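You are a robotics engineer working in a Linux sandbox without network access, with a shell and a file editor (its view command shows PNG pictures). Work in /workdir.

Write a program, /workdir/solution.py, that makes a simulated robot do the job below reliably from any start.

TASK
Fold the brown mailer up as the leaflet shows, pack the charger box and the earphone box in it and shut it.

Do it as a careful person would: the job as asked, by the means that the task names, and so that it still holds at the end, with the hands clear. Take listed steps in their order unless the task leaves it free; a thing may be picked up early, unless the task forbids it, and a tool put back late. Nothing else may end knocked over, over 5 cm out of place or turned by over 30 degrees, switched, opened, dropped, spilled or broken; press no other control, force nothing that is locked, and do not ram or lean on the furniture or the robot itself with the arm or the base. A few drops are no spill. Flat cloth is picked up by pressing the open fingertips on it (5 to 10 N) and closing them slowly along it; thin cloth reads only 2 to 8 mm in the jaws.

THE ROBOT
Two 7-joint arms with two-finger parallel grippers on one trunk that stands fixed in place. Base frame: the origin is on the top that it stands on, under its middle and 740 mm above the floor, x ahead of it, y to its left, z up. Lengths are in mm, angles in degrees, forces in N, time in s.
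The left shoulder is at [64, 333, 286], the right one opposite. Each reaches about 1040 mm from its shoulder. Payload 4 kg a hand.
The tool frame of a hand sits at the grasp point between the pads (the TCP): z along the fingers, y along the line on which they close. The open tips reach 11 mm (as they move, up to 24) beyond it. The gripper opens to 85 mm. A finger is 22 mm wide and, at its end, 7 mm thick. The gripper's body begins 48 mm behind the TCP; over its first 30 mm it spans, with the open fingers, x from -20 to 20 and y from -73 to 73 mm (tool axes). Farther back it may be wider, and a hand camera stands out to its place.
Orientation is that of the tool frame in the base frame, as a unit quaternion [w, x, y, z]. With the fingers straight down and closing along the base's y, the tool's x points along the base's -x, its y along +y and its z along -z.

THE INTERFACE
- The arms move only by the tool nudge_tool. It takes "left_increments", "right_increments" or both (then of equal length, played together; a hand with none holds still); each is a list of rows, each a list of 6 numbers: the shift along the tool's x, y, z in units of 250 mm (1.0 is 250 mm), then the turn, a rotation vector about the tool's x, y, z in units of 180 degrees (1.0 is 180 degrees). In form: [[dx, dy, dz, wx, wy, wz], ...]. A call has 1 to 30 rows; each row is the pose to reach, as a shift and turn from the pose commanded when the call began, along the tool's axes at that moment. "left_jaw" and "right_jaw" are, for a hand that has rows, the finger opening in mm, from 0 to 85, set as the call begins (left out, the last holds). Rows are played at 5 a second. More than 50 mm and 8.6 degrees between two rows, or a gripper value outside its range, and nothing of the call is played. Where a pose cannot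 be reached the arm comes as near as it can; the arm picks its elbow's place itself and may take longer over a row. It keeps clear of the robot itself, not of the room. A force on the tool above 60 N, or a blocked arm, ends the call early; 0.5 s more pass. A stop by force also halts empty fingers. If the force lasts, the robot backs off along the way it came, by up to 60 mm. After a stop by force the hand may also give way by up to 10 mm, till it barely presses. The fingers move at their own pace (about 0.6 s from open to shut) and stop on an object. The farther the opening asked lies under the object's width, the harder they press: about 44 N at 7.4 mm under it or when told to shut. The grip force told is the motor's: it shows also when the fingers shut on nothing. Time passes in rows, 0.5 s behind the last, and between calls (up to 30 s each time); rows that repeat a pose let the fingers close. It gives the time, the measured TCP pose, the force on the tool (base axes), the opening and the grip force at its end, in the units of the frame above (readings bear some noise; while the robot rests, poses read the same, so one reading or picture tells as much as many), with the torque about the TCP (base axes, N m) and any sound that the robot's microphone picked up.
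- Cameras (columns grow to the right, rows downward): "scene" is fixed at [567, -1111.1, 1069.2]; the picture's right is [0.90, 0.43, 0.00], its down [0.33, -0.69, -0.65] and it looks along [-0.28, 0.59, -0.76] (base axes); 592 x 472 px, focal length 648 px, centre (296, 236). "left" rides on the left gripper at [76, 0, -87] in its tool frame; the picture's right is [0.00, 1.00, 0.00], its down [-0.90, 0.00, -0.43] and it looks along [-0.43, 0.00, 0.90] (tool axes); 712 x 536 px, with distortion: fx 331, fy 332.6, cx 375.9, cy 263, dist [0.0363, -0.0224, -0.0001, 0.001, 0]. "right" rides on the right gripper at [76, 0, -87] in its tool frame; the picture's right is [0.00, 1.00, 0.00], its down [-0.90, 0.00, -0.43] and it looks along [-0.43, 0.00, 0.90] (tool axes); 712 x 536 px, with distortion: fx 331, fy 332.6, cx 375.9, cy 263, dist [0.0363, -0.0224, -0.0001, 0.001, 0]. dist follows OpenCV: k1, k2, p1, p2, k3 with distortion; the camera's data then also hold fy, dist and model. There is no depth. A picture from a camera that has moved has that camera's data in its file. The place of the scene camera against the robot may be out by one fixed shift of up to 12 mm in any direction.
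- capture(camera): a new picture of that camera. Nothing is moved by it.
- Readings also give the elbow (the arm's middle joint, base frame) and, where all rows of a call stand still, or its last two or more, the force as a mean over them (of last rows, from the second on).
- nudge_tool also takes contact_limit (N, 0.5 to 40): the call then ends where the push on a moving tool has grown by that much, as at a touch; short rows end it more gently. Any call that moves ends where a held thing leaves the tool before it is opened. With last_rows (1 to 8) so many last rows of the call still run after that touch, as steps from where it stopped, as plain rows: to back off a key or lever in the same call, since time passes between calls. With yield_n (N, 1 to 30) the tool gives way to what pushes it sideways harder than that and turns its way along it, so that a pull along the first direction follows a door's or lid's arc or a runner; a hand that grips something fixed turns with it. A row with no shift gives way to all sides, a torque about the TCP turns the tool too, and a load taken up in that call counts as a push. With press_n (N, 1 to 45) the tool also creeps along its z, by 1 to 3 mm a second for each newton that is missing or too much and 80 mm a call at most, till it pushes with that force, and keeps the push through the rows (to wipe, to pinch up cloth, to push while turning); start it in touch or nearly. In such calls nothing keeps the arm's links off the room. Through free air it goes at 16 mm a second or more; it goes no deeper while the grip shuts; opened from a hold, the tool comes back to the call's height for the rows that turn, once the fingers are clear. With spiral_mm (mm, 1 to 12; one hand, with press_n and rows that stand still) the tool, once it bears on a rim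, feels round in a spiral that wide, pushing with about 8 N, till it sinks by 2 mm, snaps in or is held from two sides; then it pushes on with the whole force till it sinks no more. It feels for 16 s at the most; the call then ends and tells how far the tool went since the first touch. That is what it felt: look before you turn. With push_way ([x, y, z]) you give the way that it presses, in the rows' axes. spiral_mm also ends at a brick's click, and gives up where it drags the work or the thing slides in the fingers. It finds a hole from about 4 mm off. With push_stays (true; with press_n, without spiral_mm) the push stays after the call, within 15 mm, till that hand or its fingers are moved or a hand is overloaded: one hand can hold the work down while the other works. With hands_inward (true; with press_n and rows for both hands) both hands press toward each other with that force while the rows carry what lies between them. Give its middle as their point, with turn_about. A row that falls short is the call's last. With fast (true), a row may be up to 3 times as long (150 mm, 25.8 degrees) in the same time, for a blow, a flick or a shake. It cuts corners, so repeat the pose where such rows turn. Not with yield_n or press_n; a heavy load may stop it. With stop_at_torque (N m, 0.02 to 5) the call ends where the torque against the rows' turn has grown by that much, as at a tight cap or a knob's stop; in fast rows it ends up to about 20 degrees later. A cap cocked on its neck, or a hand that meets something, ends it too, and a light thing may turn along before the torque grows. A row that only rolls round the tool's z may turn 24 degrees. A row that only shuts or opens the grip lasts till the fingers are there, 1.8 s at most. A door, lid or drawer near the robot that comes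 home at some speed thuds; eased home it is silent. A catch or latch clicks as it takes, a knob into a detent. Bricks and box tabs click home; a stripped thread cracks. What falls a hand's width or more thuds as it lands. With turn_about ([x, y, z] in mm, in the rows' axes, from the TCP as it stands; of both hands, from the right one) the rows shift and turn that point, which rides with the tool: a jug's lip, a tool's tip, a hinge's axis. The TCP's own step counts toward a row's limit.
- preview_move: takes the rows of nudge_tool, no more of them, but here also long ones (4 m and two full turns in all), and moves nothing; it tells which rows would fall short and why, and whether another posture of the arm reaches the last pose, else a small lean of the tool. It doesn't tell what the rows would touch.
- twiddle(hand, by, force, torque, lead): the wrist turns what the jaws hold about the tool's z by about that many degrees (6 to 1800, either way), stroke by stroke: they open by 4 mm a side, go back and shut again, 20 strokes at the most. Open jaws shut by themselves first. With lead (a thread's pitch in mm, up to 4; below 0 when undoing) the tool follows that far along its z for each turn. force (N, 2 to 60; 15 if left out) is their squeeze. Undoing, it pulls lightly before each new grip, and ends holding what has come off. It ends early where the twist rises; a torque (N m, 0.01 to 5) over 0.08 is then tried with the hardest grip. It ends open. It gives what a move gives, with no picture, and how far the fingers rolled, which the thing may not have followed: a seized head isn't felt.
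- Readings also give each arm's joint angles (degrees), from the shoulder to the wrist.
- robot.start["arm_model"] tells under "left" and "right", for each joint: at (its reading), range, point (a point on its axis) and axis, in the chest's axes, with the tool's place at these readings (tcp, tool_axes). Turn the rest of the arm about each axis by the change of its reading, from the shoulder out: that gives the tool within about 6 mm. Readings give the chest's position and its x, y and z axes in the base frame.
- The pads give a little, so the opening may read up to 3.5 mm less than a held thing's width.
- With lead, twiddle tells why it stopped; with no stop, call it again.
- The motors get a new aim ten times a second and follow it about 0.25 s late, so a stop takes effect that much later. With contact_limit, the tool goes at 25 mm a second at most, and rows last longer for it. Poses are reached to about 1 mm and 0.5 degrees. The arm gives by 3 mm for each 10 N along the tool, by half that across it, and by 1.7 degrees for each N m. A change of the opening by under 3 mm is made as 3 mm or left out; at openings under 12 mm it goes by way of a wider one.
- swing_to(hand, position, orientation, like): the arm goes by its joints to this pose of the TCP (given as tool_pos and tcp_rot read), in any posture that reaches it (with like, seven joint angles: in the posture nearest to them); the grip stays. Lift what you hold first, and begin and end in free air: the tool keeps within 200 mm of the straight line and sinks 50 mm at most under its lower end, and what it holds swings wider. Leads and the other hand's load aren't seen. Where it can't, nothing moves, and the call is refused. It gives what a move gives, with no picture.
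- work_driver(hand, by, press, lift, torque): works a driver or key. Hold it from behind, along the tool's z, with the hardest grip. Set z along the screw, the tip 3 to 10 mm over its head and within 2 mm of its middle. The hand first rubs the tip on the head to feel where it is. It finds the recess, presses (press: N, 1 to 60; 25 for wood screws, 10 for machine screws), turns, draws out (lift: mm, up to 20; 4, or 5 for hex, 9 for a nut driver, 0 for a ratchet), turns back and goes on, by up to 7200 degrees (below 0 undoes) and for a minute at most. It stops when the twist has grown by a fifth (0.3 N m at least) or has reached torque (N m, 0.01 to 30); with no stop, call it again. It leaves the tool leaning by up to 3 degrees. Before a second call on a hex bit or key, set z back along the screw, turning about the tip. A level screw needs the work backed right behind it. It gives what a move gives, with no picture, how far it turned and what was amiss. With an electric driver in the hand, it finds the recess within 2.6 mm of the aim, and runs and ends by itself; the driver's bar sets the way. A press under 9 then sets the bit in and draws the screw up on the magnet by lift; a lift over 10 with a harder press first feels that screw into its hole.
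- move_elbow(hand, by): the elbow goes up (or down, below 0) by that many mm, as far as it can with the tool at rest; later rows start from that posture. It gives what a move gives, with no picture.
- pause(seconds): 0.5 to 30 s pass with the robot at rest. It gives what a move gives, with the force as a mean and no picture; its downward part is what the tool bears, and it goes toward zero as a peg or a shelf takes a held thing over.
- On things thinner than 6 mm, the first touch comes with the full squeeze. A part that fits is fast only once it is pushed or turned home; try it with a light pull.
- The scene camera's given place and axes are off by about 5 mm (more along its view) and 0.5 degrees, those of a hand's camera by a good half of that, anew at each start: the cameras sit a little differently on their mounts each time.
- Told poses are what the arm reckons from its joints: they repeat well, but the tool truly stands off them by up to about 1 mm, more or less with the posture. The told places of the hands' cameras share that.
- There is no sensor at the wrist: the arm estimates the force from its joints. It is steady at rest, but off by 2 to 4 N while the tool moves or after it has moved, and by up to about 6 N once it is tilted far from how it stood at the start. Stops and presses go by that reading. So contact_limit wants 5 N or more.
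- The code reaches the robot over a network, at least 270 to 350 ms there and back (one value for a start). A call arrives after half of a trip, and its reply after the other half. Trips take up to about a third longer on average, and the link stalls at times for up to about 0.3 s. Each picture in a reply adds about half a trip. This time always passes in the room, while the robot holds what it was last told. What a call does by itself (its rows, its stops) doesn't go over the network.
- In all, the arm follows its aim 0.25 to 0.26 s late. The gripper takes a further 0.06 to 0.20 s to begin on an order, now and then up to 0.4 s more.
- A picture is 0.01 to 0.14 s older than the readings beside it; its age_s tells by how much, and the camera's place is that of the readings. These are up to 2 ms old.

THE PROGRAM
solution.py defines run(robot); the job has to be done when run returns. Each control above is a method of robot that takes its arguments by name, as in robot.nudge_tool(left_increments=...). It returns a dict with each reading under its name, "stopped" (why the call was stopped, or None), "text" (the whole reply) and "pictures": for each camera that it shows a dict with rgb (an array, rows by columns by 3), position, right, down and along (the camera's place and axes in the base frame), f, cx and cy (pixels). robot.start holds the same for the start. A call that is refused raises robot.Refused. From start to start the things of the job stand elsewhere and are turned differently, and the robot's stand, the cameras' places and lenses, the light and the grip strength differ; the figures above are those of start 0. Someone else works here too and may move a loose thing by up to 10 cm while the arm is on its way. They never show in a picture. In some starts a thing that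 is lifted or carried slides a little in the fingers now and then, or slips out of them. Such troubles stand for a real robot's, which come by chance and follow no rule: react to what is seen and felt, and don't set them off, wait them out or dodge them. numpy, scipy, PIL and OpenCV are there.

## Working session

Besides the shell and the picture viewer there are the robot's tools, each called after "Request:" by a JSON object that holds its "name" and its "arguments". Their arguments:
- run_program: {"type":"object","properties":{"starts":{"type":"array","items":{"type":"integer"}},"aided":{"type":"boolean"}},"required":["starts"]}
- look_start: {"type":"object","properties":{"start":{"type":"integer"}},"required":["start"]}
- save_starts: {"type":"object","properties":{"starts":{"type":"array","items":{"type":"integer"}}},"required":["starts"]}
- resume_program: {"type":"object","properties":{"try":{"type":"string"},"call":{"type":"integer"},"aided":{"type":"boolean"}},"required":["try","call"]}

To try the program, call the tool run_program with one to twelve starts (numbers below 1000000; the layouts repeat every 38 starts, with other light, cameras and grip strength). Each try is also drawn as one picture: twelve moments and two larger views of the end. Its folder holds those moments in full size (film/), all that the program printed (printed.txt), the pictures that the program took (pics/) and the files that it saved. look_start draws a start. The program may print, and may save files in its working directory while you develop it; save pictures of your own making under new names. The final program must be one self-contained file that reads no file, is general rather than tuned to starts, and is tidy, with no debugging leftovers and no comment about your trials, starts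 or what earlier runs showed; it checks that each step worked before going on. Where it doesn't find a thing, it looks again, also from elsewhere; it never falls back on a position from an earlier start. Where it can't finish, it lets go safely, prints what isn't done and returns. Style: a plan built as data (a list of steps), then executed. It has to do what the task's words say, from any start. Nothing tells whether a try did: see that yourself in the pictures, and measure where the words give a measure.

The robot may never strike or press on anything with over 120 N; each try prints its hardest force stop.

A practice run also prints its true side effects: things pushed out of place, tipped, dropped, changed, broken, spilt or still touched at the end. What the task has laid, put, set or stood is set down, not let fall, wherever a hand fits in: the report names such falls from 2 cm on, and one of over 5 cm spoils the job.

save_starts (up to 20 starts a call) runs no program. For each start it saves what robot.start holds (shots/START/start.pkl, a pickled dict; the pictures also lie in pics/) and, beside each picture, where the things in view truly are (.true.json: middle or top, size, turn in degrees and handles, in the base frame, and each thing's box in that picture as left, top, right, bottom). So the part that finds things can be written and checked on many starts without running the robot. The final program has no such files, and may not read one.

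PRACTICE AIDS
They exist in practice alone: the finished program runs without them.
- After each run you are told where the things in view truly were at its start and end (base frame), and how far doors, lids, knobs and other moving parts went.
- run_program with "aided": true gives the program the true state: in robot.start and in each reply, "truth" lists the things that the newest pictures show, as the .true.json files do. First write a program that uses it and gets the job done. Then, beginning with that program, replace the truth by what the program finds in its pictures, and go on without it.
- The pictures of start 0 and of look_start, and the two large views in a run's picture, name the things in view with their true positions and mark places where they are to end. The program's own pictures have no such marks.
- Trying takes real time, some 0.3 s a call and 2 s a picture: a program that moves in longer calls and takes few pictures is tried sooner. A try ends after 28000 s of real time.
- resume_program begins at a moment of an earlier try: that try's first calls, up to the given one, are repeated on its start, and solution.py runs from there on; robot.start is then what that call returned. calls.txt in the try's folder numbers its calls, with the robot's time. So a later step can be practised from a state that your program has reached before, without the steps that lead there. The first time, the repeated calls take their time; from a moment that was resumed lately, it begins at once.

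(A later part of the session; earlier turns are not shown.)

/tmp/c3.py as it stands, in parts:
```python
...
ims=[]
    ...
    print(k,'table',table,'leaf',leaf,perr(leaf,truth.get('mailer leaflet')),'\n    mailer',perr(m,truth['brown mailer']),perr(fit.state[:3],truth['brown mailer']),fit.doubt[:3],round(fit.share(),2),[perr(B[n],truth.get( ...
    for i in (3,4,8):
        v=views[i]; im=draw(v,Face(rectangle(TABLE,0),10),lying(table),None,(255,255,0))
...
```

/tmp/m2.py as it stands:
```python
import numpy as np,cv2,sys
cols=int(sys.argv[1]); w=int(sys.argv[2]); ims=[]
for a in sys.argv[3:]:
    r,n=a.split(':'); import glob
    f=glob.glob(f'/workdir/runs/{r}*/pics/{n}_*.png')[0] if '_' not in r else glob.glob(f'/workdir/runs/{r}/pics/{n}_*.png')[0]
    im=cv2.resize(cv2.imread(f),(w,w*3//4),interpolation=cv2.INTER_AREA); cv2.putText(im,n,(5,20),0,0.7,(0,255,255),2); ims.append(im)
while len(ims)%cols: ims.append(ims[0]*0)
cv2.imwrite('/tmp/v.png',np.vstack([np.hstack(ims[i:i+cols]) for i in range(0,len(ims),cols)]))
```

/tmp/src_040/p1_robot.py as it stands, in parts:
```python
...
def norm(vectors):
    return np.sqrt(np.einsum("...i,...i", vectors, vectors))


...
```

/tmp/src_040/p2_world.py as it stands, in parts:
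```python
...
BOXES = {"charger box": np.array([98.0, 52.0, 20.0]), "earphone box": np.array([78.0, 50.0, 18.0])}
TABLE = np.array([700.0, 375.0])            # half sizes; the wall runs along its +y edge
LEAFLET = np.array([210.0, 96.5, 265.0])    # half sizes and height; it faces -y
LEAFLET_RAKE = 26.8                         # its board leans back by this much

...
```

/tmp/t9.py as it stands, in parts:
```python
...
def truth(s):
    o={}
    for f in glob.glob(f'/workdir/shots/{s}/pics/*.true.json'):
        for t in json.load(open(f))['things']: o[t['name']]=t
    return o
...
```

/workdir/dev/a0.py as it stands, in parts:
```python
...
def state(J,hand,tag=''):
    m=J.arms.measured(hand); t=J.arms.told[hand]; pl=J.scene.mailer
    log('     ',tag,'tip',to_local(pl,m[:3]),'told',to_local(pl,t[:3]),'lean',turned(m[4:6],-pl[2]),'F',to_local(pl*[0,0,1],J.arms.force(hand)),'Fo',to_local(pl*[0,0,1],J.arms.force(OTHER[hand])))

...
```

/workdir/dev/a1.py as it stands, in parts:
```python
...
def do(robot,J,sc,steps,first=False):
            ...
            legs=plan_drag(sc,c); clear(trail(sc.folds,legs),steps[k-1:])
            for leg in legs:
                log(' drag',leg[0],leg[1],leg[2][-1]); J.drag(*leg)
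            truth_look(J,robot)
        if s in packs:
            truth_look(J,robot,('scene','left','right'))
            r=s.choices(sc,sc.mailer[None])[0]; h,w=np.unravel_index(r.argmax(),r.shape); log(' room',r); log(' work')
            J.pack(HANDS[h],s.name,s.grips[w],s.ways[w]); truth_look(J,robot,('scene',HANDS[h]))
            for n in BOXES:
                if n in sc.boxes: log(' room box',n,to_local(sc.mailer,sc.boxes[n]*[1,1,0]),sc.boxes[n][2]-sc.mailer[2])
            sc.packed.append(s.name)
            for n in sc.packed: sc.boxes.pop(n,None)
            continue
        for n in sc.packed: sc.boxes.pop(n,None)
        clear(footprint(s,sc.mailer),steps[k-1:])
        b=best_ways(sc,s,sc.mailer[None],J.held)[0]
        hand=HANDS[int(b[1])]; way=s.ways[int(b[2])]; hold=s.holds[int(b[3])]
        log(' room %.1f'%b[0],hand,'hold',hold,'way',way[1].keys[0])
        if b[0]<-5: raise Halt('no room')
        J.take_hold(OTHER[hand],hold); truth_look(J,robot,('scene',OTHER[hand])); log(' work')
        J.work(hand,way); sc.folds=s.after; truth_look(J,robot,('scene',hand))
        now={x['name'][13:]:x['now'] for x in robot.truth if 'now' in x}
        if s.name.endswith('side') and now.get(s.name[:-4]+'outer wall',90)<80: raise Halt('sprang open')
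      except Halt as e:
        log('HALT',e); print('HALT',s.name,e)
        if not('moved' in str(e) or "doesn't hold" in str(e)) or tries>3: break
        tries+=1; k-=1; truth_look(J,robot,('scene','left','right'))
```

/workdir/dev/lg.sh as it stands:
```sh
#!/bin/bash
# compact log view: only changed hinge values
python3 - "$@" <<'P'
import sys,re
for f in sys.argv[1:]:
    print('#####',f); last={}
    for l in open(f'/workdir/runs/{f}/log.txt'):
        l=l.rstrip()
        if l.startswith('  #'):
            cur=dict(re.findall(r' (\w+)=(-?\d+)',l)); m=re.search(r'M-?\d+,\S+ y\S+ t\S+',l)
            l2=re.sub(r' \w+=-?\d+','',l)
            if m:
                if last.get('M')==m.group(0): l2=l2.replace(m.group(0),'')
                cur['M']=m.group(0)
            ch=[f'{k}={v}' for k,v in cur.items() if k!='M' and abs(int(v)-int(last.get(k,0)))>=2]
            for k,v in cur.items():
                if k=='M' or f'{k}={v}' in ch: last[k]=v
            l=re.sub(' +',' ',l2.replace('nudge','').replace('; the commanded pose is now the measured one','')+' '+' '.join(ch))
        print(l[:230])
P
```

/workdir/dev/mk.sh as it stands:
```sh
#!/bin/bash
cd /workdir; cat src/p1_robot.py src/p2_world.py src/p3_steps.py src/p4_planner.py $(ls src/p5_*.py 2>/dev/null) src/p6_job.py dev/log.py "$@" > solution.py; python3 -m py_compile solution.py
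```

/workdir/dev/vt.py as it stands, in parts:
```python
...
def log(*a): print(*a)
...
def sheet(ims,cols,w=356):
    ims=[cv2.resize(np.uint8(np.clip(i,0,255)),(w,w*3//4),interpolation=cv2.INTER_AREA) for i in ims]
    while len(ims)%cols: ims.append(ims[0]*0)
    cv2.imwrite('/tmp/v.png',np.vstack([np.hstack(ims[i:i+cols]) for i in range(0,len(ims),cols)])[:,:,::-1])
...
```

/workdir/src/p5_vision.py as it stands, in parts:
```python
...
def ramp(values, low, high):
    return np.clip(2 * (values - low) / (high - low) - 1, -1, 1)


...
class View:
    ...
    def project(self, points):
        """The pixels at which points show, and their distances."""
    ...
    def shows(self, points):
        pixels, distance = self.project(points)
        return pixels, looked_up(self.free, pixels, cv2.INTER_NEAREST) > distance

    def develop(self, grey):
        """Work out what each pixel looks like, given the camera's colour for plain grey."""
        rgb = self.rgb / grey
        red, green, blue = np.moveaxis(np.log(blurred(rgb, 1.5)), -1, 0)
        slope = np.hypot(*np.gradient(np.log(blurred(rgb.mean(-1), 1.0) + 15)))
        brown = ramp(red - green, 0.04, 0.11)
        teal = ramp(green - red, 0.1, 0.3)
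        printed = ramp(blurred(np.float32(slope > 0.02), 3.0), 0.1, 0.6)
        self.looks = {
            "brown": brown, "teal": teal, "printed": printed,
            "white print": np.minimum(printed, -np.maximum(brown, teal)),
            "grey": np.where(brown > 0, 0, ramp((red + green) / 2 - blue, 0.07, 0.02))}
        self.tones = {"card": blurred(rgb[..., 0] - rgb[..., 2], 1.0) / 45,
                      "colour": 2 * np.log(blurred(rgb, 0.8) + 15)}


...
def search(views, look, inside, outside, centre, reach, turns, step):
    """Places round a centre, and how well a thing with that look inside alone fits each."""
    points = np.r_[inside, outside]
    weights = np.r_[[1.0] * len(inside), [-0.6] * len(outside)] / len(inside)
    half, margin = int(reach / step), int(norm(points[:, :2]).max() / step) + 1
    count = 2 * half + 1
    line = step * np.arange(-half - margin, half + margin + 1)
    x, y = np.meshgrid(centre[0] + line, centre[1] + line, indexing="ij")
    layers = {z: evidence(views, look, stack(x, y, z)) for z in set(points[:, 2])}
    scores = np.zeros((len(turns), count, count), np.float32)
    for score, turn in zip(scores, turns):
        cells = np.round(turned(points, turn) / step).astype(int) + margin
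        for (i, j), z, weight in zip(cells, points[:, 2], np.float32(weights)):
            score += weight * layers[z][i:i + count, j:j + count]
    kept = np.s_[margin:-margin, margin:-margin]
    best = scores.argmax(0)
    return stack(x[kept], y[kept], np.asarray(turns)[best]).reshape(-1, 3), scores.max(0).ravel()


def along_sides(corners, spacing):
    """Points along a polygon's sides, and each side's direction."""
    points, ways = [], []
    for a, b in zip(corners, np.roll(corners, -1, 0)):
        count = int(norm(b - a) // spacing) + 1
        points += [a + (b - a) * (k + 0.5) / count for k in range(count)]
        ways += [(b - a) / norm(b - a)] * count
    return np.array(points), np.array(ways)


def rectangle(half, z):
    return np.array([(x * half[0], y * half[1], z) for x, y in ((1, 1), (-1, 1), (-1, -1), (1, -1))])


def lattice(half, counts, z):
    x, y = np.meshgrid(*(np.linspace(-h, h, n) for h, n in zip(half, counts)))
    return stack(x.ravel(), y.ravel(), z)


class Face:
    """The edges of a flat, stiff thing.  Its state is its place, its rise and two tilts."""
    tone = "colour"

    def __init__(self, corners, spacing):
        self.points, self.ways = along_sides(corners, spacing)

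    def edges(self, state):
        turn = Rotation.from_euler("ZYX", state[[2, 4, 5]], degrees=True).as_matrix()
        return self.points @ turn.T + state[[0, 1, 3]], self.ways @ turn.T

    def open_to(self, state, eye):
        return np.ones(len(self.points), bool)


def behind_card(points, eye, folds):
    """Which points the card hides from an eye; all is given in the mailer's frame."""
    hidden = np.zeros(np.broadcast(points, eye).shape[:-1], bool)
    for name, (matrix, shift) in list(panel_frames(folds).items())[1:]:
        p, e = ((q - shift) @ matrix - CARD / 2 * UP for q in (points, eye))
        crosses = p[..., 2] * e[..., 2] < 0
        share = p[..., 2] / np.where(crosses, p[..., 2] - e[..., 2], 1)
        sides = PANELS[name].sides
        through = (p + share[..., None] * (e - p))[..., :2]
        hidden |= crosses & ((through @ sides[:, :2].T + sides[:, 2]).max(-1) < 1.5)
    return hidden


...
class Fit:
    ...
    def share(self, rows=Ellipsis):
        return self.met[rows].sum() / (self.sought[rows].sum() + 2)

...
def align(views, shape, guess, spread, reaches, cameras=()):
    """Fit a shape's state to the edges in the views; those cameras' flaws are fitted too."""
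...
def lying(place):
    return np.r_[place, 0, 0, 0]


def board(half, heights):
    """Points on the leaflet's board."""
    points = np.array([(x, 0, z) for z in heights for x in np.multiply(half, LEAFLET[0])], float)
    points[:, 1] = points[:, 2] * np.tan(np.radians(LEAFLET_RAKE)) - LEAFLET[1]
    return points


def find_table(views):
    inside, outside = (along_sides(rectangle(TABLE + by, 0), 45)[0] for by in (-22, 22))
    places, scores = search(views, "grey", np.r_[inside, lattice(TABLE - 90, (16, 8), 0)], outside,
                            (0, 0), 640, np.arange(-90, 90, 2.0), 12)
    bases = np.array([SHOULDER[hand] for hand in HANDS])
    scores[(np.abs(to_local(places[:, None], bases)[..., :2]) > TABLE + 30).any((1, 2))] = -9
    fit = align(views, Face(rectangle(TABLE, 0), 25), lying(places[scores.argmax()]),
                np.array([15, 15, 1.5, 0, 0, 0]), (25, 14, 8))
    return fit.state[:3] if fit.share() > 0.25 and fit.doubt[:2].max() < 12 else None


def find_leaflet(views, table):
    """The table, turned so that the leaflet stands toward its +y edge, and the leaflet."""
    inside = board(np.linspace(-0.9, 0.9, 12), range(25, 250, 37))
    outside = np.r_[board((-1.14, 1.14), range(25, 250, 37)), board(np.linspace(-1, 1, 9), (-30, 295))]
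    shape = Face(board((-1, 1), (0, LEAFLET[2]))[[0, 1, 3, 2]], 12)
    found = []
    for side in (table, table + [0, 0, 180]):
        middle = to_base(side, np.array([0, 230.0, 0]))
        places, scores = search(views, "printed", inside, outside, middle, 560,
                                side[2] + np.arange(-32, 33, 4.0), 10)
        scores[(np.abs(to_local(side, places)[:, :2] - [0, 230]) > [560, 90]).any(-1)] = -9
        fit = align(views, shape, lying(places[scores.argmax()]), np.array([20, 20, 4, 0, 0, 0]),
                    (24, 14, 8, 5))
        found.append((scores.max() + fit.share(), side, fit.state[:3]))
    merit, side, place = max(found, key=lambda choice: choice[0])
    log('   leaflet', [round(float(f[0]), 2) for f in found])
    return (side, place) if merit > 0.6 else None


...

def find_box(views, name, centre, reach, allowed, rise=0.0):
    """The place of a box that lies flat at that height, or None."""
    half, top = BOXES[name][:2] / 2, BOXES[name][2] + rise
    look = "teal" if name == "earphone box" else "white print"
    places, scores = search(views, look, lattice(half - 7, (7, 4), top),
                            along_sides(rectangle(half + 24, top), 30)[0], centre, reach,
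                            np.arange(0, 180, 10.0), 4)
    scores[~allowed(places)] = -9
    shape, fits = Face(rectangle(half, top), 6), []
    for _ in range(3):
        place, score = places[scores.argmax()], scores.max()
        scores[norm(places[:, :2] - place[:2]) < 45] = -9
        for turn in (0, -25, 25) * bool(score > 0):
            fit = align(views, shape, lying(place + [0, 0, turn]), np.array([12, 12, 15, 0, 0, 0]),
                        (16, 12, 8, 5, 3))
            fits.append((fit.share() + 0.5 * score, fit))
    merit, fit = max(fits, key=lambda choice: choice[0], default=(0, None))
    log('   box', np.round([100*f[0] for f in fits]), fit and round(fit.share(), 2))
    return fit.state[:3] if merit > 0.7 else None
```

View /tmp/v.png

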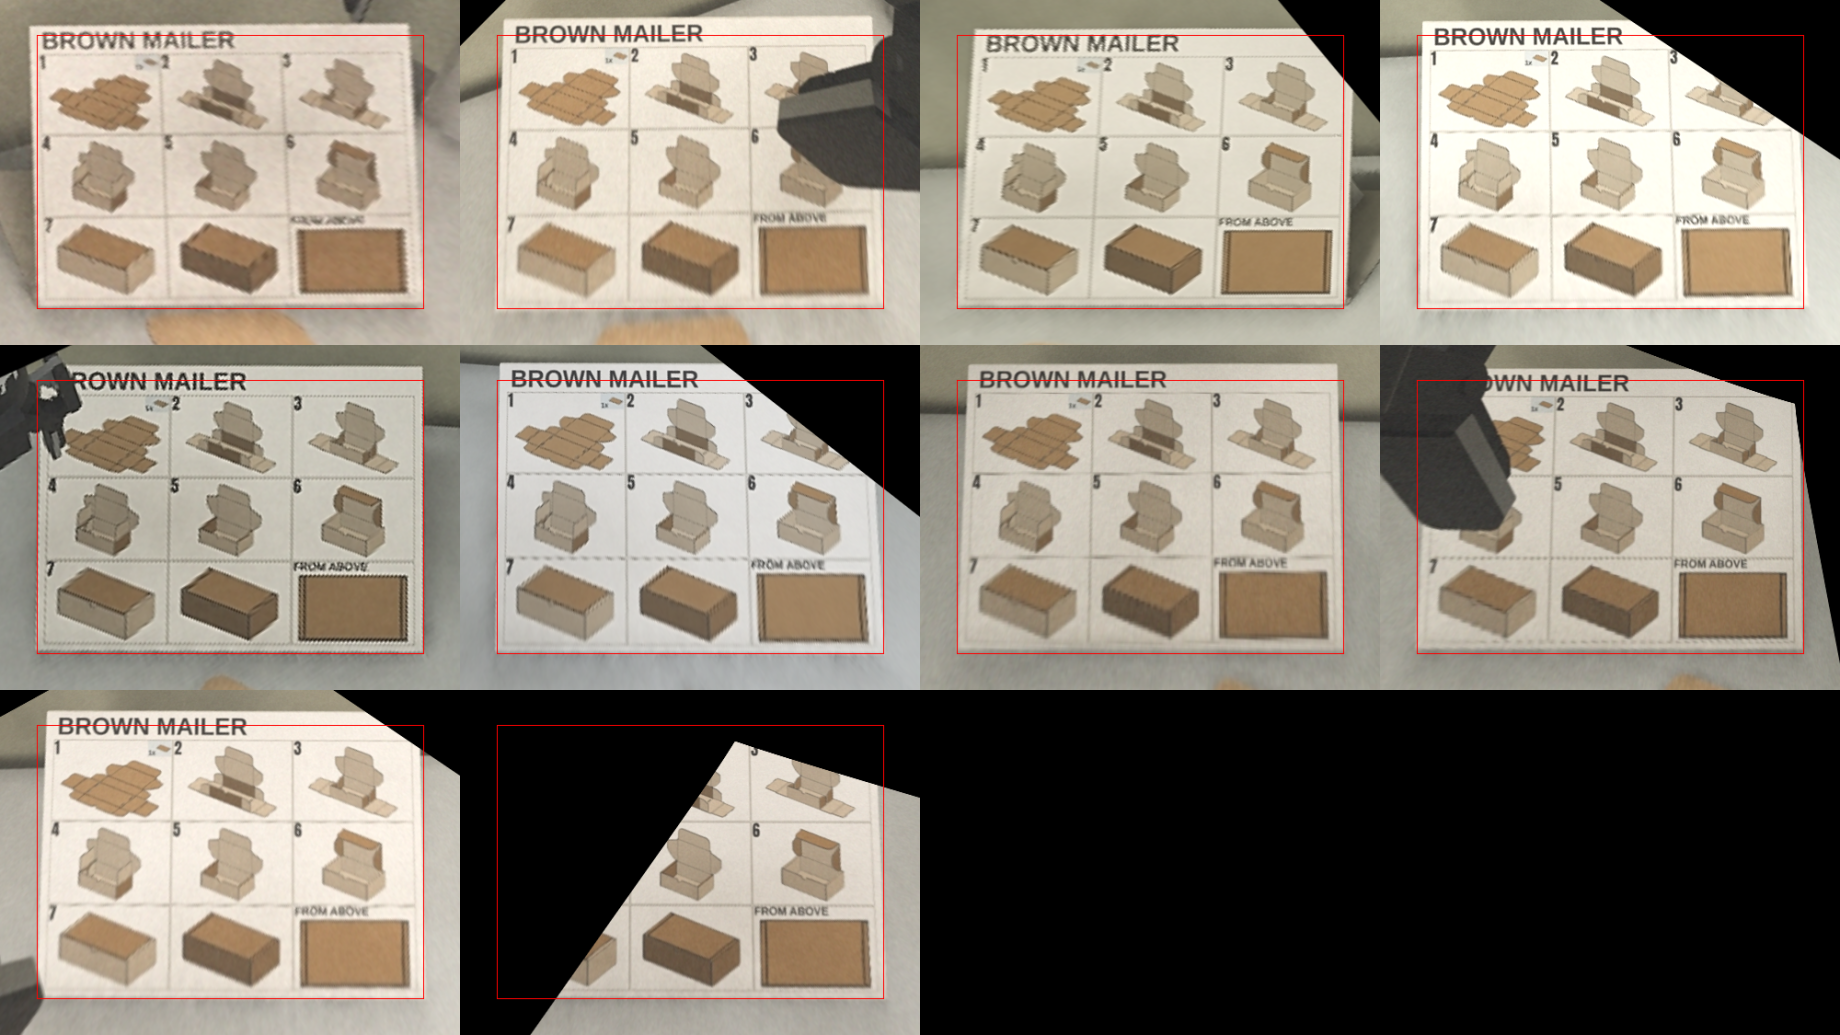

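```bash
cd /workdir && python3 - <<'E'
import re
s=open('src/p5_vision.py').read()
s=s.replace('''            "brown": brown, "teal": teal, "printed": printed,
            "white print": np.minimum(printed, -np.maximum(brown, teal)),
            "grey": np.where(brown > 0, 0, ramp((red + green) / 2 - blue, 0.07, 0.02))}''','''            "brown": brown, "teal": teal, "grey": ramp((red + green) / 2 - blue, 0.07, 0.02),
            "printed white": np.minimum(printed, -np.maximum(brown, teal))}''')
s=s.replace('"white print"','"printed white"')
s=s.replace('''    weights = np.r_[[1.0] * len(inside), [-0.6] * len(outside)] / len(inside)''','''    weights = np.r_[np.ones(len(inside)) / len(inside), -np.ones(len(outside)) / len(outside)]''')
s=s.replace('''    inside = board(np.linspace(-0.9, 0.9, 12), range(25, 250, 37))
    outside = np.r_[board((-1.14, 1.14), range(25, 250, 37)), board(np.linspace(-1, 1, 9), (-30, 295))]
''','''    columns, rows = np.array([-0.64, 0, 0.64]), np.array([42, 120, 196])      # of its drawings
    drawings = board(np.r_[columns - 0.08, columns + 0.08], np.r_[rows - 9, rows + 9])
    paper = np.r_[board((-0.95, -0.32, 0.32, 0.95), np.r_[rows, 84, 160]), board(columns, (84, 160))]
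''')
s=s.replace('''search(views, "printed", inside, outside, middle, 560,
                                side[2] + np.arange(-32, 33, 4.0), 10)''','''search(views, "grey", paper, drawings, middle, 560,
                                side[2] + np.arange(-33, 34, 3.0), 7)''')
s=s.replace('''np.array([20, 20, 4, 0, 0, 0]),
                    (24, 14, 8, 5))
        found.append((scores.max() + fit.share(), side, fit.state[:3]))''','''np.array([8, 8, 2, 0, 0, 0]),
                    (12, 8, 5))
        found.append((scores.max(), side, fit.state[:3], fit.share(), places[scores.argmax()]-fit.state[:3]))''')
s=s.replace("merit, side, place = max(","merit, side, place, *_ = max(").replace("[round(float(f[0]), 2) for f in found]","[(round(float(f[0]), 2),round(float(f[3]),2)) for f in found],_[1]")
s=s.replace("fits.append((fit.share() + 0.5 * score, fit))","fits.append((fit.share() + 0.3 * score, fit))").replace("bool(score > 0)","bool(score > 0.5)")
s=s.replace('''    for a, b in zip(corners, np.roll(corners, -1, 0)):
        count = int(norm(b - a) // spacing) + 1
        points += [a + (b - a) * (k + 0.5) / count for k in range(count)]
        ways += [(b - a) / norm(b - a)] * count''','''    for a, b in zip(corners, np.roll(corners, -1, 0)):
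        count = int(np.ceil(norm(b - a) / spacing))
        points += [a + (b - a) * (k + 0.5) / count for k in range(count)]
        ways += [(b - a) / norm(b - a) for _ in range(count)]''')
open('src/p5_vision.py','w').write(s)
s=open('src/p2_world.py').read()
s=s.replace("LEAFLET_RAKE = 26.8 ","LEAFLET_RAKE = 30.0 ")
open('src/p2_world.py','w').write(s)
E
python3 /tmp/c3.py
```

```text
   leaflet [(0.46, 0.17), (1.59, 0.7)] [1.8 2.9 1.3]
   box [120. 119.  73.  61.  60.  62.  48.  49.  50.] 0.73
   box [108. 108.  73.  27.  27.  27.  23.  23.  23.] 0.68
38 table [  15.5 -292.    89.3] leaf [-223.3 -285.2   88.1] None 
    mailer [ 2. -3. -2.] [ 0.4 -0.3  0.3] [0.3 0.5 0.1] 0.6 [array([1.3, 2.9, 0.3]), array([ 0.8, -0.6, -0.4])] [0.3 1.2 1.8 2.2 3.4]
   leaflet [(0.69, 0.14), (1.05, 0.72)] [0.6 5.2 3.3]
   box [144.  83. 144.  68.  68.  71.  57.  56.  65.] 0.9
   box [101.  91. 102.  25.  63.  25.  70.  53.  65.] 0.54
39 table [  -0.7 -160.6   89.8] leaf [-203.3 -283.8  107.5] None 
    mailer [-7.  5. -3.] [ 0.1 -0.5 -0. ] [0.4 0.5 0.1] 0.63 [array([ 0.6,  0.4, -0.5]), array([ 1.2, -3.5,  2.3])] [0.3 1.3 1.8 2.2 3.4]
   leaflet [(0.49, 0.11), (1.45, 0.57)] [-6.  -1.5  0.1]
   box [144.  78. 144.  54.  57.  56.  66.  62.  50.] 0.93
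   box [115. 115.  75.  25.  25.  25.  24.  24.  24.] 0.76
40 table [335.5 264.3 225.4] leaf [414.3  48.3 207.3] [8.3 2.3 0.3] 
    mailer [ 5. -1.  1.] [ 0.7 -0.1  0.4] [0.3 0.4 0.1] 0.59 [array([ 0.3, -0.4,  0.1]), array([ 1.7, -0.6,  0.5])] [0.3 1.2 1.7 2.1 3.4]
   leaflet [(0.52, 0.07), (1.33, 0.78)] [1.2 4.5 1.3]
   box [135.  83. 134.  43.  49.  46.  50.  48.  43.] 0.82
   box [115. 116.  74.  24.  24.  24.  23.  23.  23.] 0.73
41 table [ 7.3 23.  89.9] leaf [-216.9  -37.    88.6] None 
    mailer [ 2. -1.  1.] [ 0.7 -1.  -0.3] [0.5 0.6 0.1] 0.6 [array([-0.5, -1. ,  0.3]), array([ 1.2, -1.8, -0.1])] [0.3 1.2 1.7 2.1 3.3]
   leaflet [(0.47, 0.12), (1.27, 0.47)] [ 3.2 -2.9 -0. ]
   box [138.  78. 138.  53.  62.  52.  58.  50.  48.] 0.85
   box [96. 90. 69. 25. 25. 25. 56. 34. 57.] 0.61
42 table [  6.5 244.7  90. ] leaf [-212.8  170.7   84. ] None 
    mailer [-5. 11.  1.] [ 2.5 -0.7 -0.4] [0.3 0.5 0.1] 0.6 [array([ 1.7,  1.3, -0.5]), array([ 10.3, -25.7,   0.8])] [0.3 1.1 1.6 2.  3.2]
   leaflet [(0.51, 0.15), (0.85, 0.49)] [-5.1 -4.2 -2.8]
   box [138.  84.  79.  81.  62.  66.  48.  49.  57.] 0.9
   box [105.  95.  96.  87.  27.  27.  59.  79.  47.] 0.59
43 table [-43.   -1.8  89.8] leaf [-253.9  -24.6   92.5] None 
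    mailer [ 0.  4. -2.] [ 0.2  1.1 -0.3] [0.4 0.6 0.1] 0.61 [array([-0.9,  1.4, -0.6]), array([ 2.5, -0.9, -0.2])] [0.3 1.1 1.6 2.  3.1]
   leaflet [(1.65, 0.38), (0.45, 0.17)] [ 0.1 -5.6 -0. ]
   box [ 71.  71. 122.  80.  47.  55.  54.  53.  46.] 0.82
   box [122. 122.  74.  27.  27.  27.  24.  24.  33.] 0.75
45 table [ 364.7 -233.4  -44.6] leaf [ 582.3 -148.1  -47.6] [-2.7  3.9  0.4] 
    mailer [-4. -2. -1.] [ 0.9 -0.5 -0.7] [0.3 0.6 0.1] 0.63 [array([ 2.6, -0.9, -0.1]), array([-0.4, -1.3, -0.4])] [0.3 1.2 1.6 2.  3.2]
   leaflet [(0.49, 0.1), (1.24, 0.71)] [ 9.5 -1.3  1.8]
   box [116.  68. 116.  88.  89.  59.  58.  68.  55.] 0.74
   box [92. 84. 77. 26. 26. 26. 24. 24. 24.] 0.52
46 table [  2.1 221.4  90. ] leaf [-216.4  201.5   91.3] None 
    mailer [-4. -5. -2.] [ 1.8 -0.2 -0.4] [0.3 0.6 0.1] 0.62 [array([ 1.3,  0.7, -0.3]), array([ 15.2, -22.9,   2.4])] [0.3 1.3 1.8 2.1 3.3]
   leaflet [(1.19, 0.65), (0.58, 0.1)] [ 3.2 -4.9 -1. ]
   box [144.  90. 144.  64.  58.  56.  51.  42.  42.] 0.91
   box [111. 112.  76.  24.  24.  24.  24.  24.  24.] 0.66
48 table [ 365.  -230.1  -45.2] leaf [ 566.9 -147.1  -41.2] [ 1.9 -0.1 -0.2] 
    mailer [1. 2. 0.] [-0.2  1.5  0.3] [0.2 0.4 0.1] 0.6 [array([ 0.2, -0. , -0.4]), array([-1. ,  1.2, -0.5])] [0.3 1.2 1.7 2.1 3.3]
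   leaflet [(0.62, 0.07), (1.16, 0.73)] [8.7 8.9 0.9]
   box [140. 140.  82.  67.  62.  60.  47.  42.  51.] 0.87
   box [107. 107.  78.  25.  25.  25.  71.  52.  66.] 0.59
49 table [   2.2 -277.3   89.7] leaf [-222.5 -362.1   85.8] None 
    mailer [-13.   1.   1.] [-0.8 -0.6 -0.5] [0.3 0.4 0.1] 0.56 [array([-1.3, -0.5, -0.3]), array([ 7.2, -2.2, -1.6])] [0.3 1.3 1.7 2.1 3.3]
   leaflet [(1.38, 0.41), (0.6, 0.1)] [-2.5  4.4 -1.3]
   box [139.  76.  90.  58.  50.  51.  81.  51.  71.] 0.95
   box [100. 101. 100.  54.  69.  62.  24.  24.  24.] 0.67
51 table [298.  178.8 -89.5] leaf [551.5 232.3 -88.2] [ 4.5 -1.7  0.8] 
    mailer [-1. -2. -1.] [ 2.  -0.1  0.3] [0.3 0.3 0.1] 0.59 [array([ 2. ,  0.2, -0.1]), array([ 1.1, -0.1, -0. ])] [0.3 1.2 1.7 2.1 3.2]
   leaflet [(1.46, 0.47), (0.57, 0.11)] [-1.7  1.2 -0.9]
   box [135.  82.  94.  59.  72.  53.  79.  77.  36.] 0.88
   box [110.  89. 108.  25.  25.  25.  42.  23.  47.] 0.64
53 table [ 364.1 -237.   -44.8] leaf [493.  -26.1 -46.9] [-0.  -3.1  0.1] 
    mailer [ 1. -3.  0.] [ 0.   0.6 -0.1] [0.4 0.4 0.1] 0.6 [array([ 2. ,  0.7, -0.7]), array([-1.6,  0.7, -1. ])] [0.3 1.3 1.7 2.1 3.3]
```

```bash
cd /workdir && python3 - <<'E'
s=open('src/p5_vision.py').read()
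a=s.index('class Face:'); b=s.index('def behind_card')
s=s[:a]+'''class Solid:
    """The edges of a stiff thing's faces.  Its state is its place, its rise and two tilts."""
    tone = "colour"

    def __init__(self, faces, spacing):
        rows = [(*point, *way, *np.cross(face[1] - face[0], face[2] - face[1]))
                for face in faces for point, way in zip(*along_sides(face, spacing))]
        self.points, self.ways, self.normals = np.split(np.array(rows), 3, 1)

    def edges(self, state):
        turn = turn_of(state)
        return self.points @ turn.T + state[[0, 1, 3]], self.ways @ turn.T

    def open_to(self, state, eye):
        return (((eye - state[[0, 1, 3]]) @ turn_of(state) - self.points) * self.normals).sum(-1) > 0


def turn_of(state):
    return Rotation.from_euler("ZYX", state[[2, 4, 5]], degrees=True).as_matrix()


def box_shape(name):
    top, foot = (rectangle(BOXES[name] / 2, z) for z in (BOXES[name][2], 0))
    return Solid([top] + [np.array([top[k], top[k - 1], foot[k - 1], foot[k]]) for k in range(4)], 6)


'''+s[b:]
s=s.replace("Face(rectangle(TABLE, 0), 25)","Solid([rectangle(TABLE, 0)], 25)").replace("Face(board((-1, 1), (0, LEAFLET[2]))[[0, 1, 3, 2]], 12)","Solid([board((-1, 1), (0, LEAFLET[2]))[[0, 1, 3, 2]]], 12)")
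s=s.replace("found.append((scores.max(), side,","found.append((scores.max() + fit.share(), side,").replace("if merit > 0.6 else None","if merit > 1.05 else None")
a=s.index('def find_box')
s=s[:a]+'''def find_box(views, name, centre, reach, allowed, rise=0.0):
    """The place of a box that lies flat at that height, or None."""
    half, top = BOXES[name][:2] / 2, BOXES[name][2] + rise
    look = "teal" if name == "earphone box" else "printed white"
    inside = np.r_[lattice(half - 7, (7, 4), top), lattice(half - 7, (5, 3), rise)]
    places, scores = search(views, look, inside, along_sides(rectangle(half + 26, top / 2), 30)[0],
                            centre, reach, np.arange(0, 180, 10.0), 4)
    scores[~allowed(places)] = -9
    shape, fits = box_shape(name), []
    for _ in range(3):
        place, score = places[scores.argmax()], scores.max()
        scores[norm(places[:, :2] - place[:2]) < 45] = -9
        for turn in (0, -20, 20) * bool(score > 0.4):
            fit = align(views, shape, np.r_[place + [0, 0, turn], rise, 0, 0],
                        np.array([10, 10, 15, 0, 0, 0]), (12, 10, 7, 5, 3))
            fits.append((fit.share() + 0.3 * score, fit))
    merit, fit = max(fits, key=lambda choice: choice[0], default=(0, None))
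    log('   box', np.round([100*f[0] for f in fits]), fit and round(fit.share(), 2), fit and fit.doubt[:3])
    return fit.state[:3] if merit > 0.7 else None
'''
open('src/p5_vision.py','w').write(s)
s=open('/tmp/c3.py').read()
s=s[:s.index('    for i in (3,4,8)')]+'''    for n in BOXES:
        P=np.r_[truth[n][:2],10] if n in truth else np.r_[B[n][:2],10]
        vs=[v for v in views if v.shows(P[None])[1][0]]
        for v in sorted(vs,key=lambda v:norm(v.position-P)/v.focal[0])[:2]+[views[0]]*max(0,2-len(vs)):
            c=np.int32(v.project(P)[0]).clip(-40,800)+100; im=cv2.resize(np.uint8(np.clip(v.rgb*1.3,0,255)),None,fx=1,fy=1); im=cv2.copyMakeBorder(im,100,500,100,500,0)
            im=cv2.resize(im[c[1]-45:c[1]+45,c[0]-60:c[0]+60],None,fx=3,fy=3,interpolation=cv2.INTER_CUBIC)
            if B[n] is not None:
                sh=box_shape(n); px=v.project(sh.edges(lying(B[n]))[0])[0][sh.open_to(lying(B[n]),v.position)]
                for p in px: cv2.circle(im,tuple(np.int32((p+100-c+[60,45]+0.5)*3)),1,(255,0,0),-1)
            ims.append(im)
sheet(ims,8,230)
'''
open('/tmp/c3.py','w').write(s)
E
python3 /tmp/c3.py | grep -v leaflet
```

```text
   box [112.  73. 112.  49.  45.  46.  48.  51.  45.] 0.62 [0.2 0.2 0.3]
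   box [106. 107.  87.  27.  27.  27.  54.  25.  60.] 0.68 [0.2 0.2 0.4]
38 table [  15.5 -292.    89.3] leaf [-223.3 -285.2   88.1] None 
    mailer [ 2. -3. -2.] [ 0.4 -0.3  0.3] [0.3 0.5 0.1] 0.6 [array([1.3, 3. , 0.3]), array([ 0.5, -0.2, -0.4])] [0.3 1.2 1.7 2.1 4.2]
   box [132.  84. 132.  50.  53.  55.  45.  48.  54.] 0.77 [0.2 0.2 0.3]
   box [92. 91. 76. 83. 68. 26. 23. 23. 23.] 0.47 [0.3 0.3 0.6]
39 table [  -0.7 -160.6   89.8] leaf [-203.3 -283.8  107.5] None 
    mailer [-7.  5. -3.] [ 0.1 -0.5 -0. ] [0.4 0.5 0.1] 0.63 [array([ 0.5,  0.4, -0.4]), array([ 0.6, -2.5,  1.8])] [0.3 1.2 1.7 2.1 4. ]
   box [134.  75. 134.  52.  49.  51.  62.  51.  66.] 0.81 [0.1 0.2 0.2]
   box [111. 111.  72.  26.  26.  26.  25.  25.  25.] 0.7 [0.2 0.2 0.5]
40 table [335.5 264.3 225.4] leaf [414.3  48.3 207.3] [8.3 2.3 0.3] 
    mailer [ 5. -1.  1.] [ 0.7 -0.1  0.4] [0.3 0.4 0.1] 0.59 [array([ 0.3, -0.4,  0.2]), array([ 1.1, -0.6, -0.1])] [0.3 1.2 1.7 2.1 4.1]
   box [124.  84. 124.  57.  49.  48.  63.  49.  45.] 0.69 [0.2 0.2 0.3]
   box [109.  85.  74.  26.  26.  26.  79.  34.  24.] 0.69 [0.2 0.2 0.5]
41 table [ 7.3 23.  89.9] leaf [-216.9  -37.    88.6] None 
    mailer [ 2. -1.  1.] [ 0.7 -1.  -0.3] [0.5 0.6 0.1] 0.6 [array([-0.3, -0.8,  0.7]), array([ 0.8, -1.3,  0.2])] [0.3 1.2 1.8 2.1 4.2]
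   box [124. 124.  81.  50.  47.  44.  49.  52.  46.] 0.71 [0.2 0.2 0.3]
   box [90. 80. 59. 26. 26. 26. 23. 36. 23.] 0.6 [0.4 0.8 0.8]
42 table [  6.5 244.7  90. ] leaf [-212.8  170.7   84. ] None 
    mailer [-5. 11.  1.] [ 2.5 -0.7 -0.4] [0.3 0.5 0.1] 0.6 [array([ 1.5,  1.3, -0.6]), array([2.8, 0.3, 2.2])] [0.3 1.2 1.7 2.  3.9]
   box [127. 127.  78.  53.  48.  52.  79.  65.  83.] 0.78 [0.2 0.2 0.2]
   box [117.  84. 110.  74. 102.  27.  44.  59.  55.] 0.75 [0.2 0.2 0.3]
43 table [-43.   -1.8  89.8] leaf [-253.9  -24.6   92.5] None 
    mailer [ 0.  4. -2.] [ 0.2  1.1 -0.3] [0.4 0.6 0.1] 0.61 [array([-0.9,  1.5, -0.3]), array([ 0.6,  0.6, -0.3])] [0.3 1.1 1.6 2.1 4. ]
   box [116.  86. 116.  56.  52.  47.  37.  40.  39.] 0.73 [0.2 0.2 0.3]
   box [113. 113.  75.  27.  27.  27.  25.  25.  25.] 0.68 [0.2 0.2 0.3]
45 table [ 364.7 -233.4  -44.6] leaf [ 582.3 -148.1  -47.6] [-2.7  3.9  0.4] 
    mailer [-4. -2. -1.] [ 0.9 -0.5 -0.7] [0.3 0.6 0.1] 0.63 [array([ 2.5, -1. , -0.1]), array([-0.4, -1.2,  0.1])] [0.3 1.1 1.6 2.  3.8]
   box [103. 103.  72.  47.  46.  45.  50.  48.  46.] 0.6 [0.2 0.3 0.3]
   box [100.  93.  81.  27.  27.  27.  24.  24.  24.] 0.66 [0.4 0.4 0.9]
46 table [  2.1 221.4  90. ] leaf [-216.4  201.5   91.3] None 
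    mailer [-4. -5. -2.] [ 1.8 -0.2 -0.4] [0.3 0.6 0.1] 0.62 [array([ 1.6,  1.4, -0.3]), array([ 0.8, -0.4, -1.7])] [0.3 1.2 1.7 2.  3.8]
   box [129.  83. 129.  52.  53.  54.  41.  39.  43.] 0.75 [0.1 0.2 0.2]
   box [112.  87. 112.  26.  26.  26.  26.  26.  26.] 0.66 [0.2 0.2 0.4]
48 table [ 365.  -230.1  -45.2] leaf [ 566.9 -147.1  -41.2] [ 1.9 -0.1 -0.2] 
    mailer [1. 2. 0.] [-0.2  1.5  0.3] [0.2 0.4 0.1] 0.6 [array([ 0.2,  0. , -0.3]), array([-0.8,  0.9,  0. ])] [0.3 1.2 1.7 2.1 4. ]
   box [129.  81. 129.  47.  46.  51.  39.  38.  42.] 0.75 [0.2 0.2 0.3]
   box [118. 118.  78.  26.  26.  26.  74.  24.  78.] 0.71 [0.2 0.2 0.4]
49 table [   2.2 -277.3   89.7] leaf [-222.5 -362.1   85.8] None 
    mailer [-13.   1.   1.] [-0.8 -0.6 -0.5] [0.3 0.4 0.1] 0.56 [array([-1.2, -0.5, -0.3]), array([-0.1, -0.8, -0.5])] [0.3 1.  1.4 1.7 3.5]
   box [129.  76.  90.  60.  58.  53.  41.  46.  38.] 0.85 [0.3 0.3 0.5]
   box [95. 70. 96. 37. 50. 26. 25. 25. 25.] 0.62 [0.1 0.1 0.3]
51 table [298.  178.8 -89.5] leaf [551.5 232.3 -88.2] [ 4.5 -1.7  0.8] 
    mailer [-1. -2. -1.] [ 2.  -0.1  0.3] [0.3 0.3 0.1] 0.59 [array([ 2. ,  0.2, -0.1]), array([ 1.1, -0. , -0.1])] [0.3 1.1 1.6 2.  3.9]
   box [120. 120. 120.  51.  56.  46.  51.  54.  45.] 0.71 [0.2 0.2 0.3]
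   box [105.  86. 105.  27.  27.  27.  47.  49.  48.] 0.61 [0.2 0.2 0.4]
53 table [ 364.1 -237.   -44.8] leaf [493.  -26.1 -46.9] [-0.  -3.1  0.1] 
    mailer [ 1. -3.  0.] [ 0.   0.6 -0.1] [0.4 0.4 0.1] 0.6 [array([ 1.9,  0.5, -0.6]), array([-0.8,  0.3, -0.5])] [0.3 1.1 1.6 2.  3.9]
```

View /tmp/v.png

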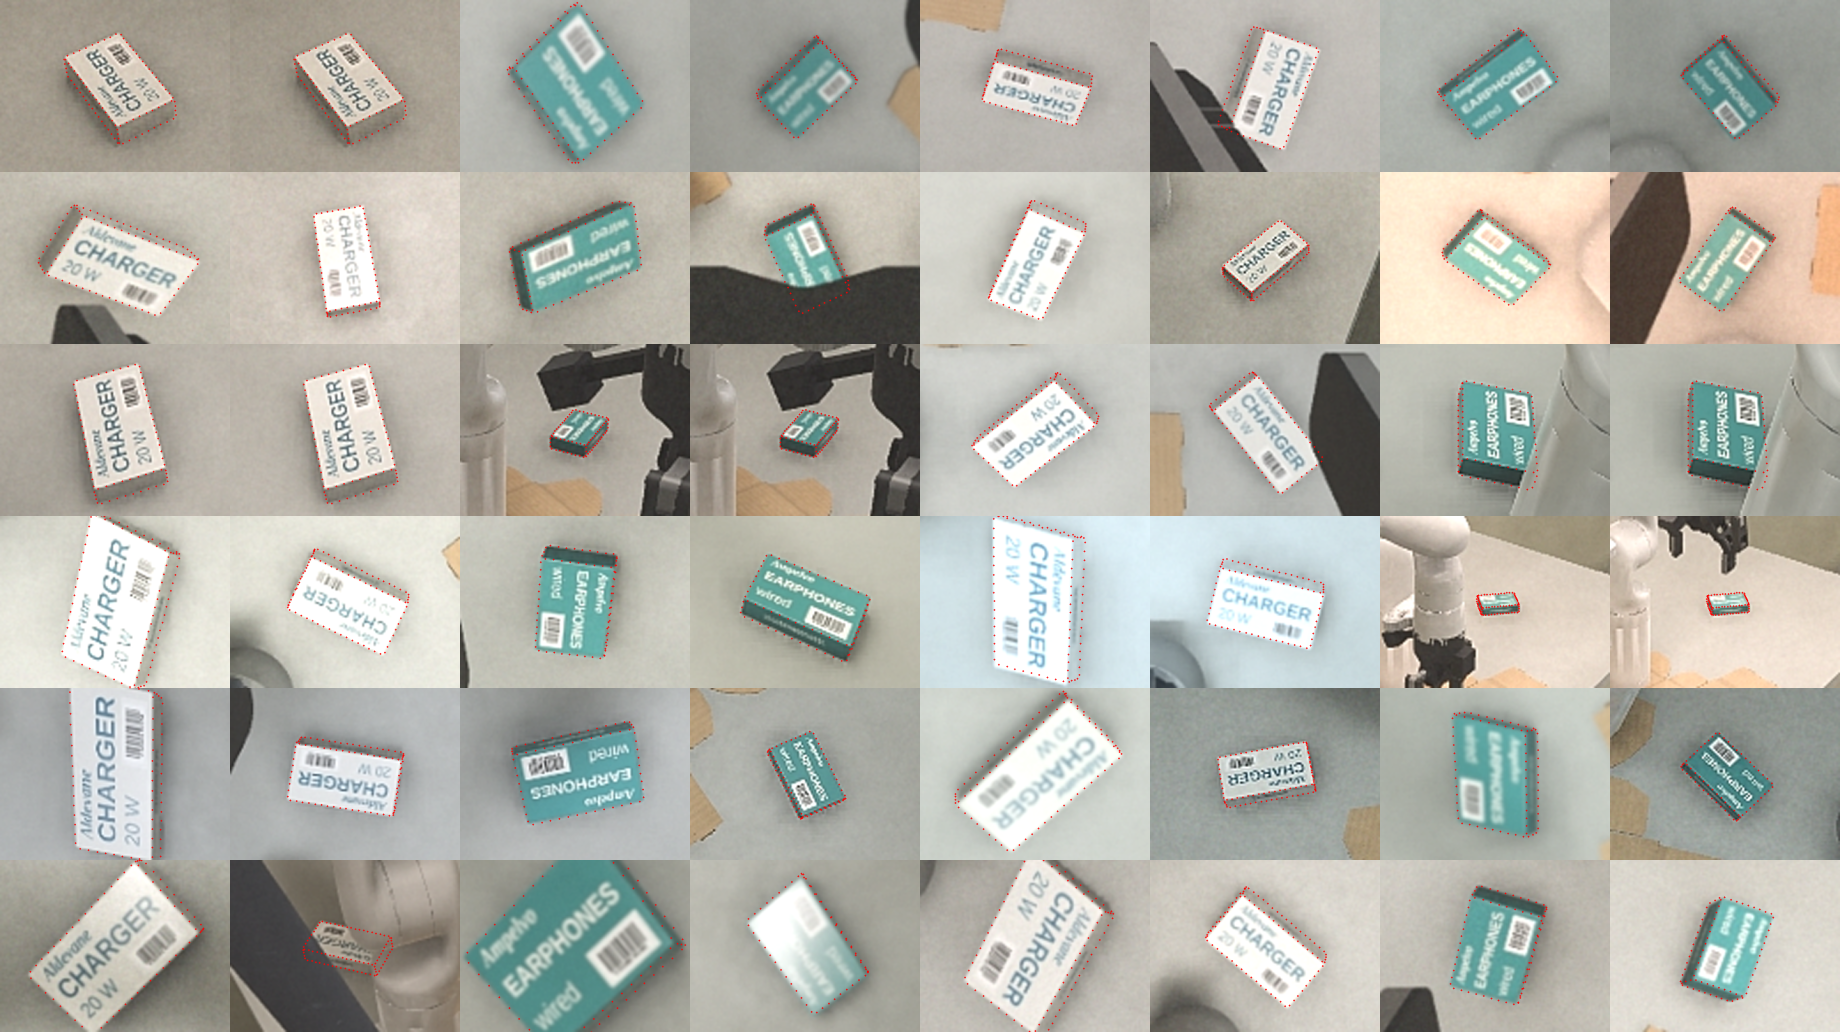

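```bash
cd /workdir && python3 /tmp/m2.py 4 460 040:364 040:372 040:380 040:391 040:406 040:413 040:419 040:430; dev/lg.sh 040_start6 | awk '/== charger/,/== shut/' | cut -c1-140 | head -70
```

```text
== charger box
 room [[  10.7    0.8   19.4]
 [-165.4 -163.2 -171.7]]
 work
 #41 790s R1 g34.1 l[0 0 -1] r[0 -1 0] Lbe=89
 #42 792s R6 g34.1 l[0 0 -1] r[0 0 -1] 
 #43 796s L15 g74.4 l[-2 1 1] r[0 0 -1] lag[ 1.4 -0.3 0.1] 
 #46 800s L8 g74.4 l[-2 2 0] r[0 0 -1] 
 #47 801s L1 g51.9 l[-2 2 0] r[0 0 -1] 
 #48 803s L5 g51.9 l[0 1 0] r[0 0 -1] 
 #49 806s R6 g34.1 l[0 0 0] r[0 0 -1] 
 #50 807s move_ l[0 1 0] r[0 -1 0] right hand out of reach, approached as far as the arm can: row 1 
 #51 812s L19 g51.9 l[0 1 0] r[0 -1 0] lag[ 2.8 0.5 -0.2] 
 #54 815s L5 g51.9 l[0 2 0] r[0 -1 0] 
 #55 819s L14 g51.9 l[2 3 3] r[0 -1 0] M280,-240,2 y90 t0 
 #56 820s L1 g60.1 l[0 2 0] r[0 -1 0] 
 #57 822s L3 g60.1 l[0 2 0] r[0 -1 0] 
 #58 826s L15 g0.0 l[0 4 1] r[0 -1 0] 
 #59 828s L7 g0.0 l[0 0 0] r[0 -1 0] 
 room box charger box [46.  5.  0.] -87.0
 room box earphone box [800. 201.   0.] -90.0
== earphone box
 drag right [  0.  -56.5  26.    0.   24.    0.   34. ] [ 240. -120.   60.]
 #62 838s L10 g0.0 l[1 1 -2] r[0 -1 0] 
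 #63 843s R19 g34.1 l[1 1 -2] r[0 -1 1] 
 #64 845s R6 g34.1 l[1 1 -2] r[0 -1 1] 
 #65 846s move_ l[1 1 -2] r[0 -1 0] right hand out of reach, approached as far as the arm can: row 1 
 #66 848s R5 g34.1 l[1 1 -2] r[-1 -1 1] 
 #67 850s R1 g2.9 l[1 1 -2] r[0 -1 1] 
 #68 852s L6 g0.0 l[-1 1 -1] r[0 -1 1] 
 #69 854s R7 g2.9 l[-1 0 -1] r[0 -1 0] M241,-119,2 y60 t0 
 room [[  26.9   13.8   18.7]
 [-181.2 -184.4 -180.7]]
 work
 #74 857s R1 g34.1 l[-1 0 -1] r[0 -2 0] M241,-120,2 y60 t0 
 #75 859s R6 g34.1 l[-1 0 -1] r[0 -2 -1] 
 #76 864s L12 g74.4 l[-1 0 0] r[0 -2 -1] 
 #77 866s move_ l[0 1 0] r[0 -2 -1] left hand out of reach, approached as far as the arm can: row 1 
 #80 870s L8 g74.4 l[0 0 1] r[0 -2 -1] 
 #81 872s L1 g48.8 l[0 0 3] r[0 -2 -1] 
 #82 874s L5 g48.8 l[-2 1 -1] r[0 -2 -1] lag[1.3 0.6 0.1] 
 #83 878s R11 g34.1 l[-2 2 -1] r[0 -1 -1] lag[0.9 0.8 0.9] 
 #84 880s move_ l[-2 2 -1] r[0 0 -1] right hand out of reach, approached as far as the arm can: row 1 
 #85 888s L28 g48.8 l[-1 2 0] r[0 0 -1] lag[1.8 0.8 1.5] 
 #88 891s L5 g48.8 l[0 2 0] r[0 0 -1] 
 #89 894s L14 g48.8 l[0 0 3] r[0 0 -1] 
 #90 896s L1 g57.6 l[0 1 0] r[0 0 -1] 
 #91 897s L3 g57.6 l[0 0 -1] r[0 0 -1] 
 #92 899s L7 g57.6 l[0 2 0] r[0 0 -1] 
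 room box charger box [45.  4. -0.] -87.0
 room box earphone box [-25.    5.2  -0. ] -90.0
== shut
```

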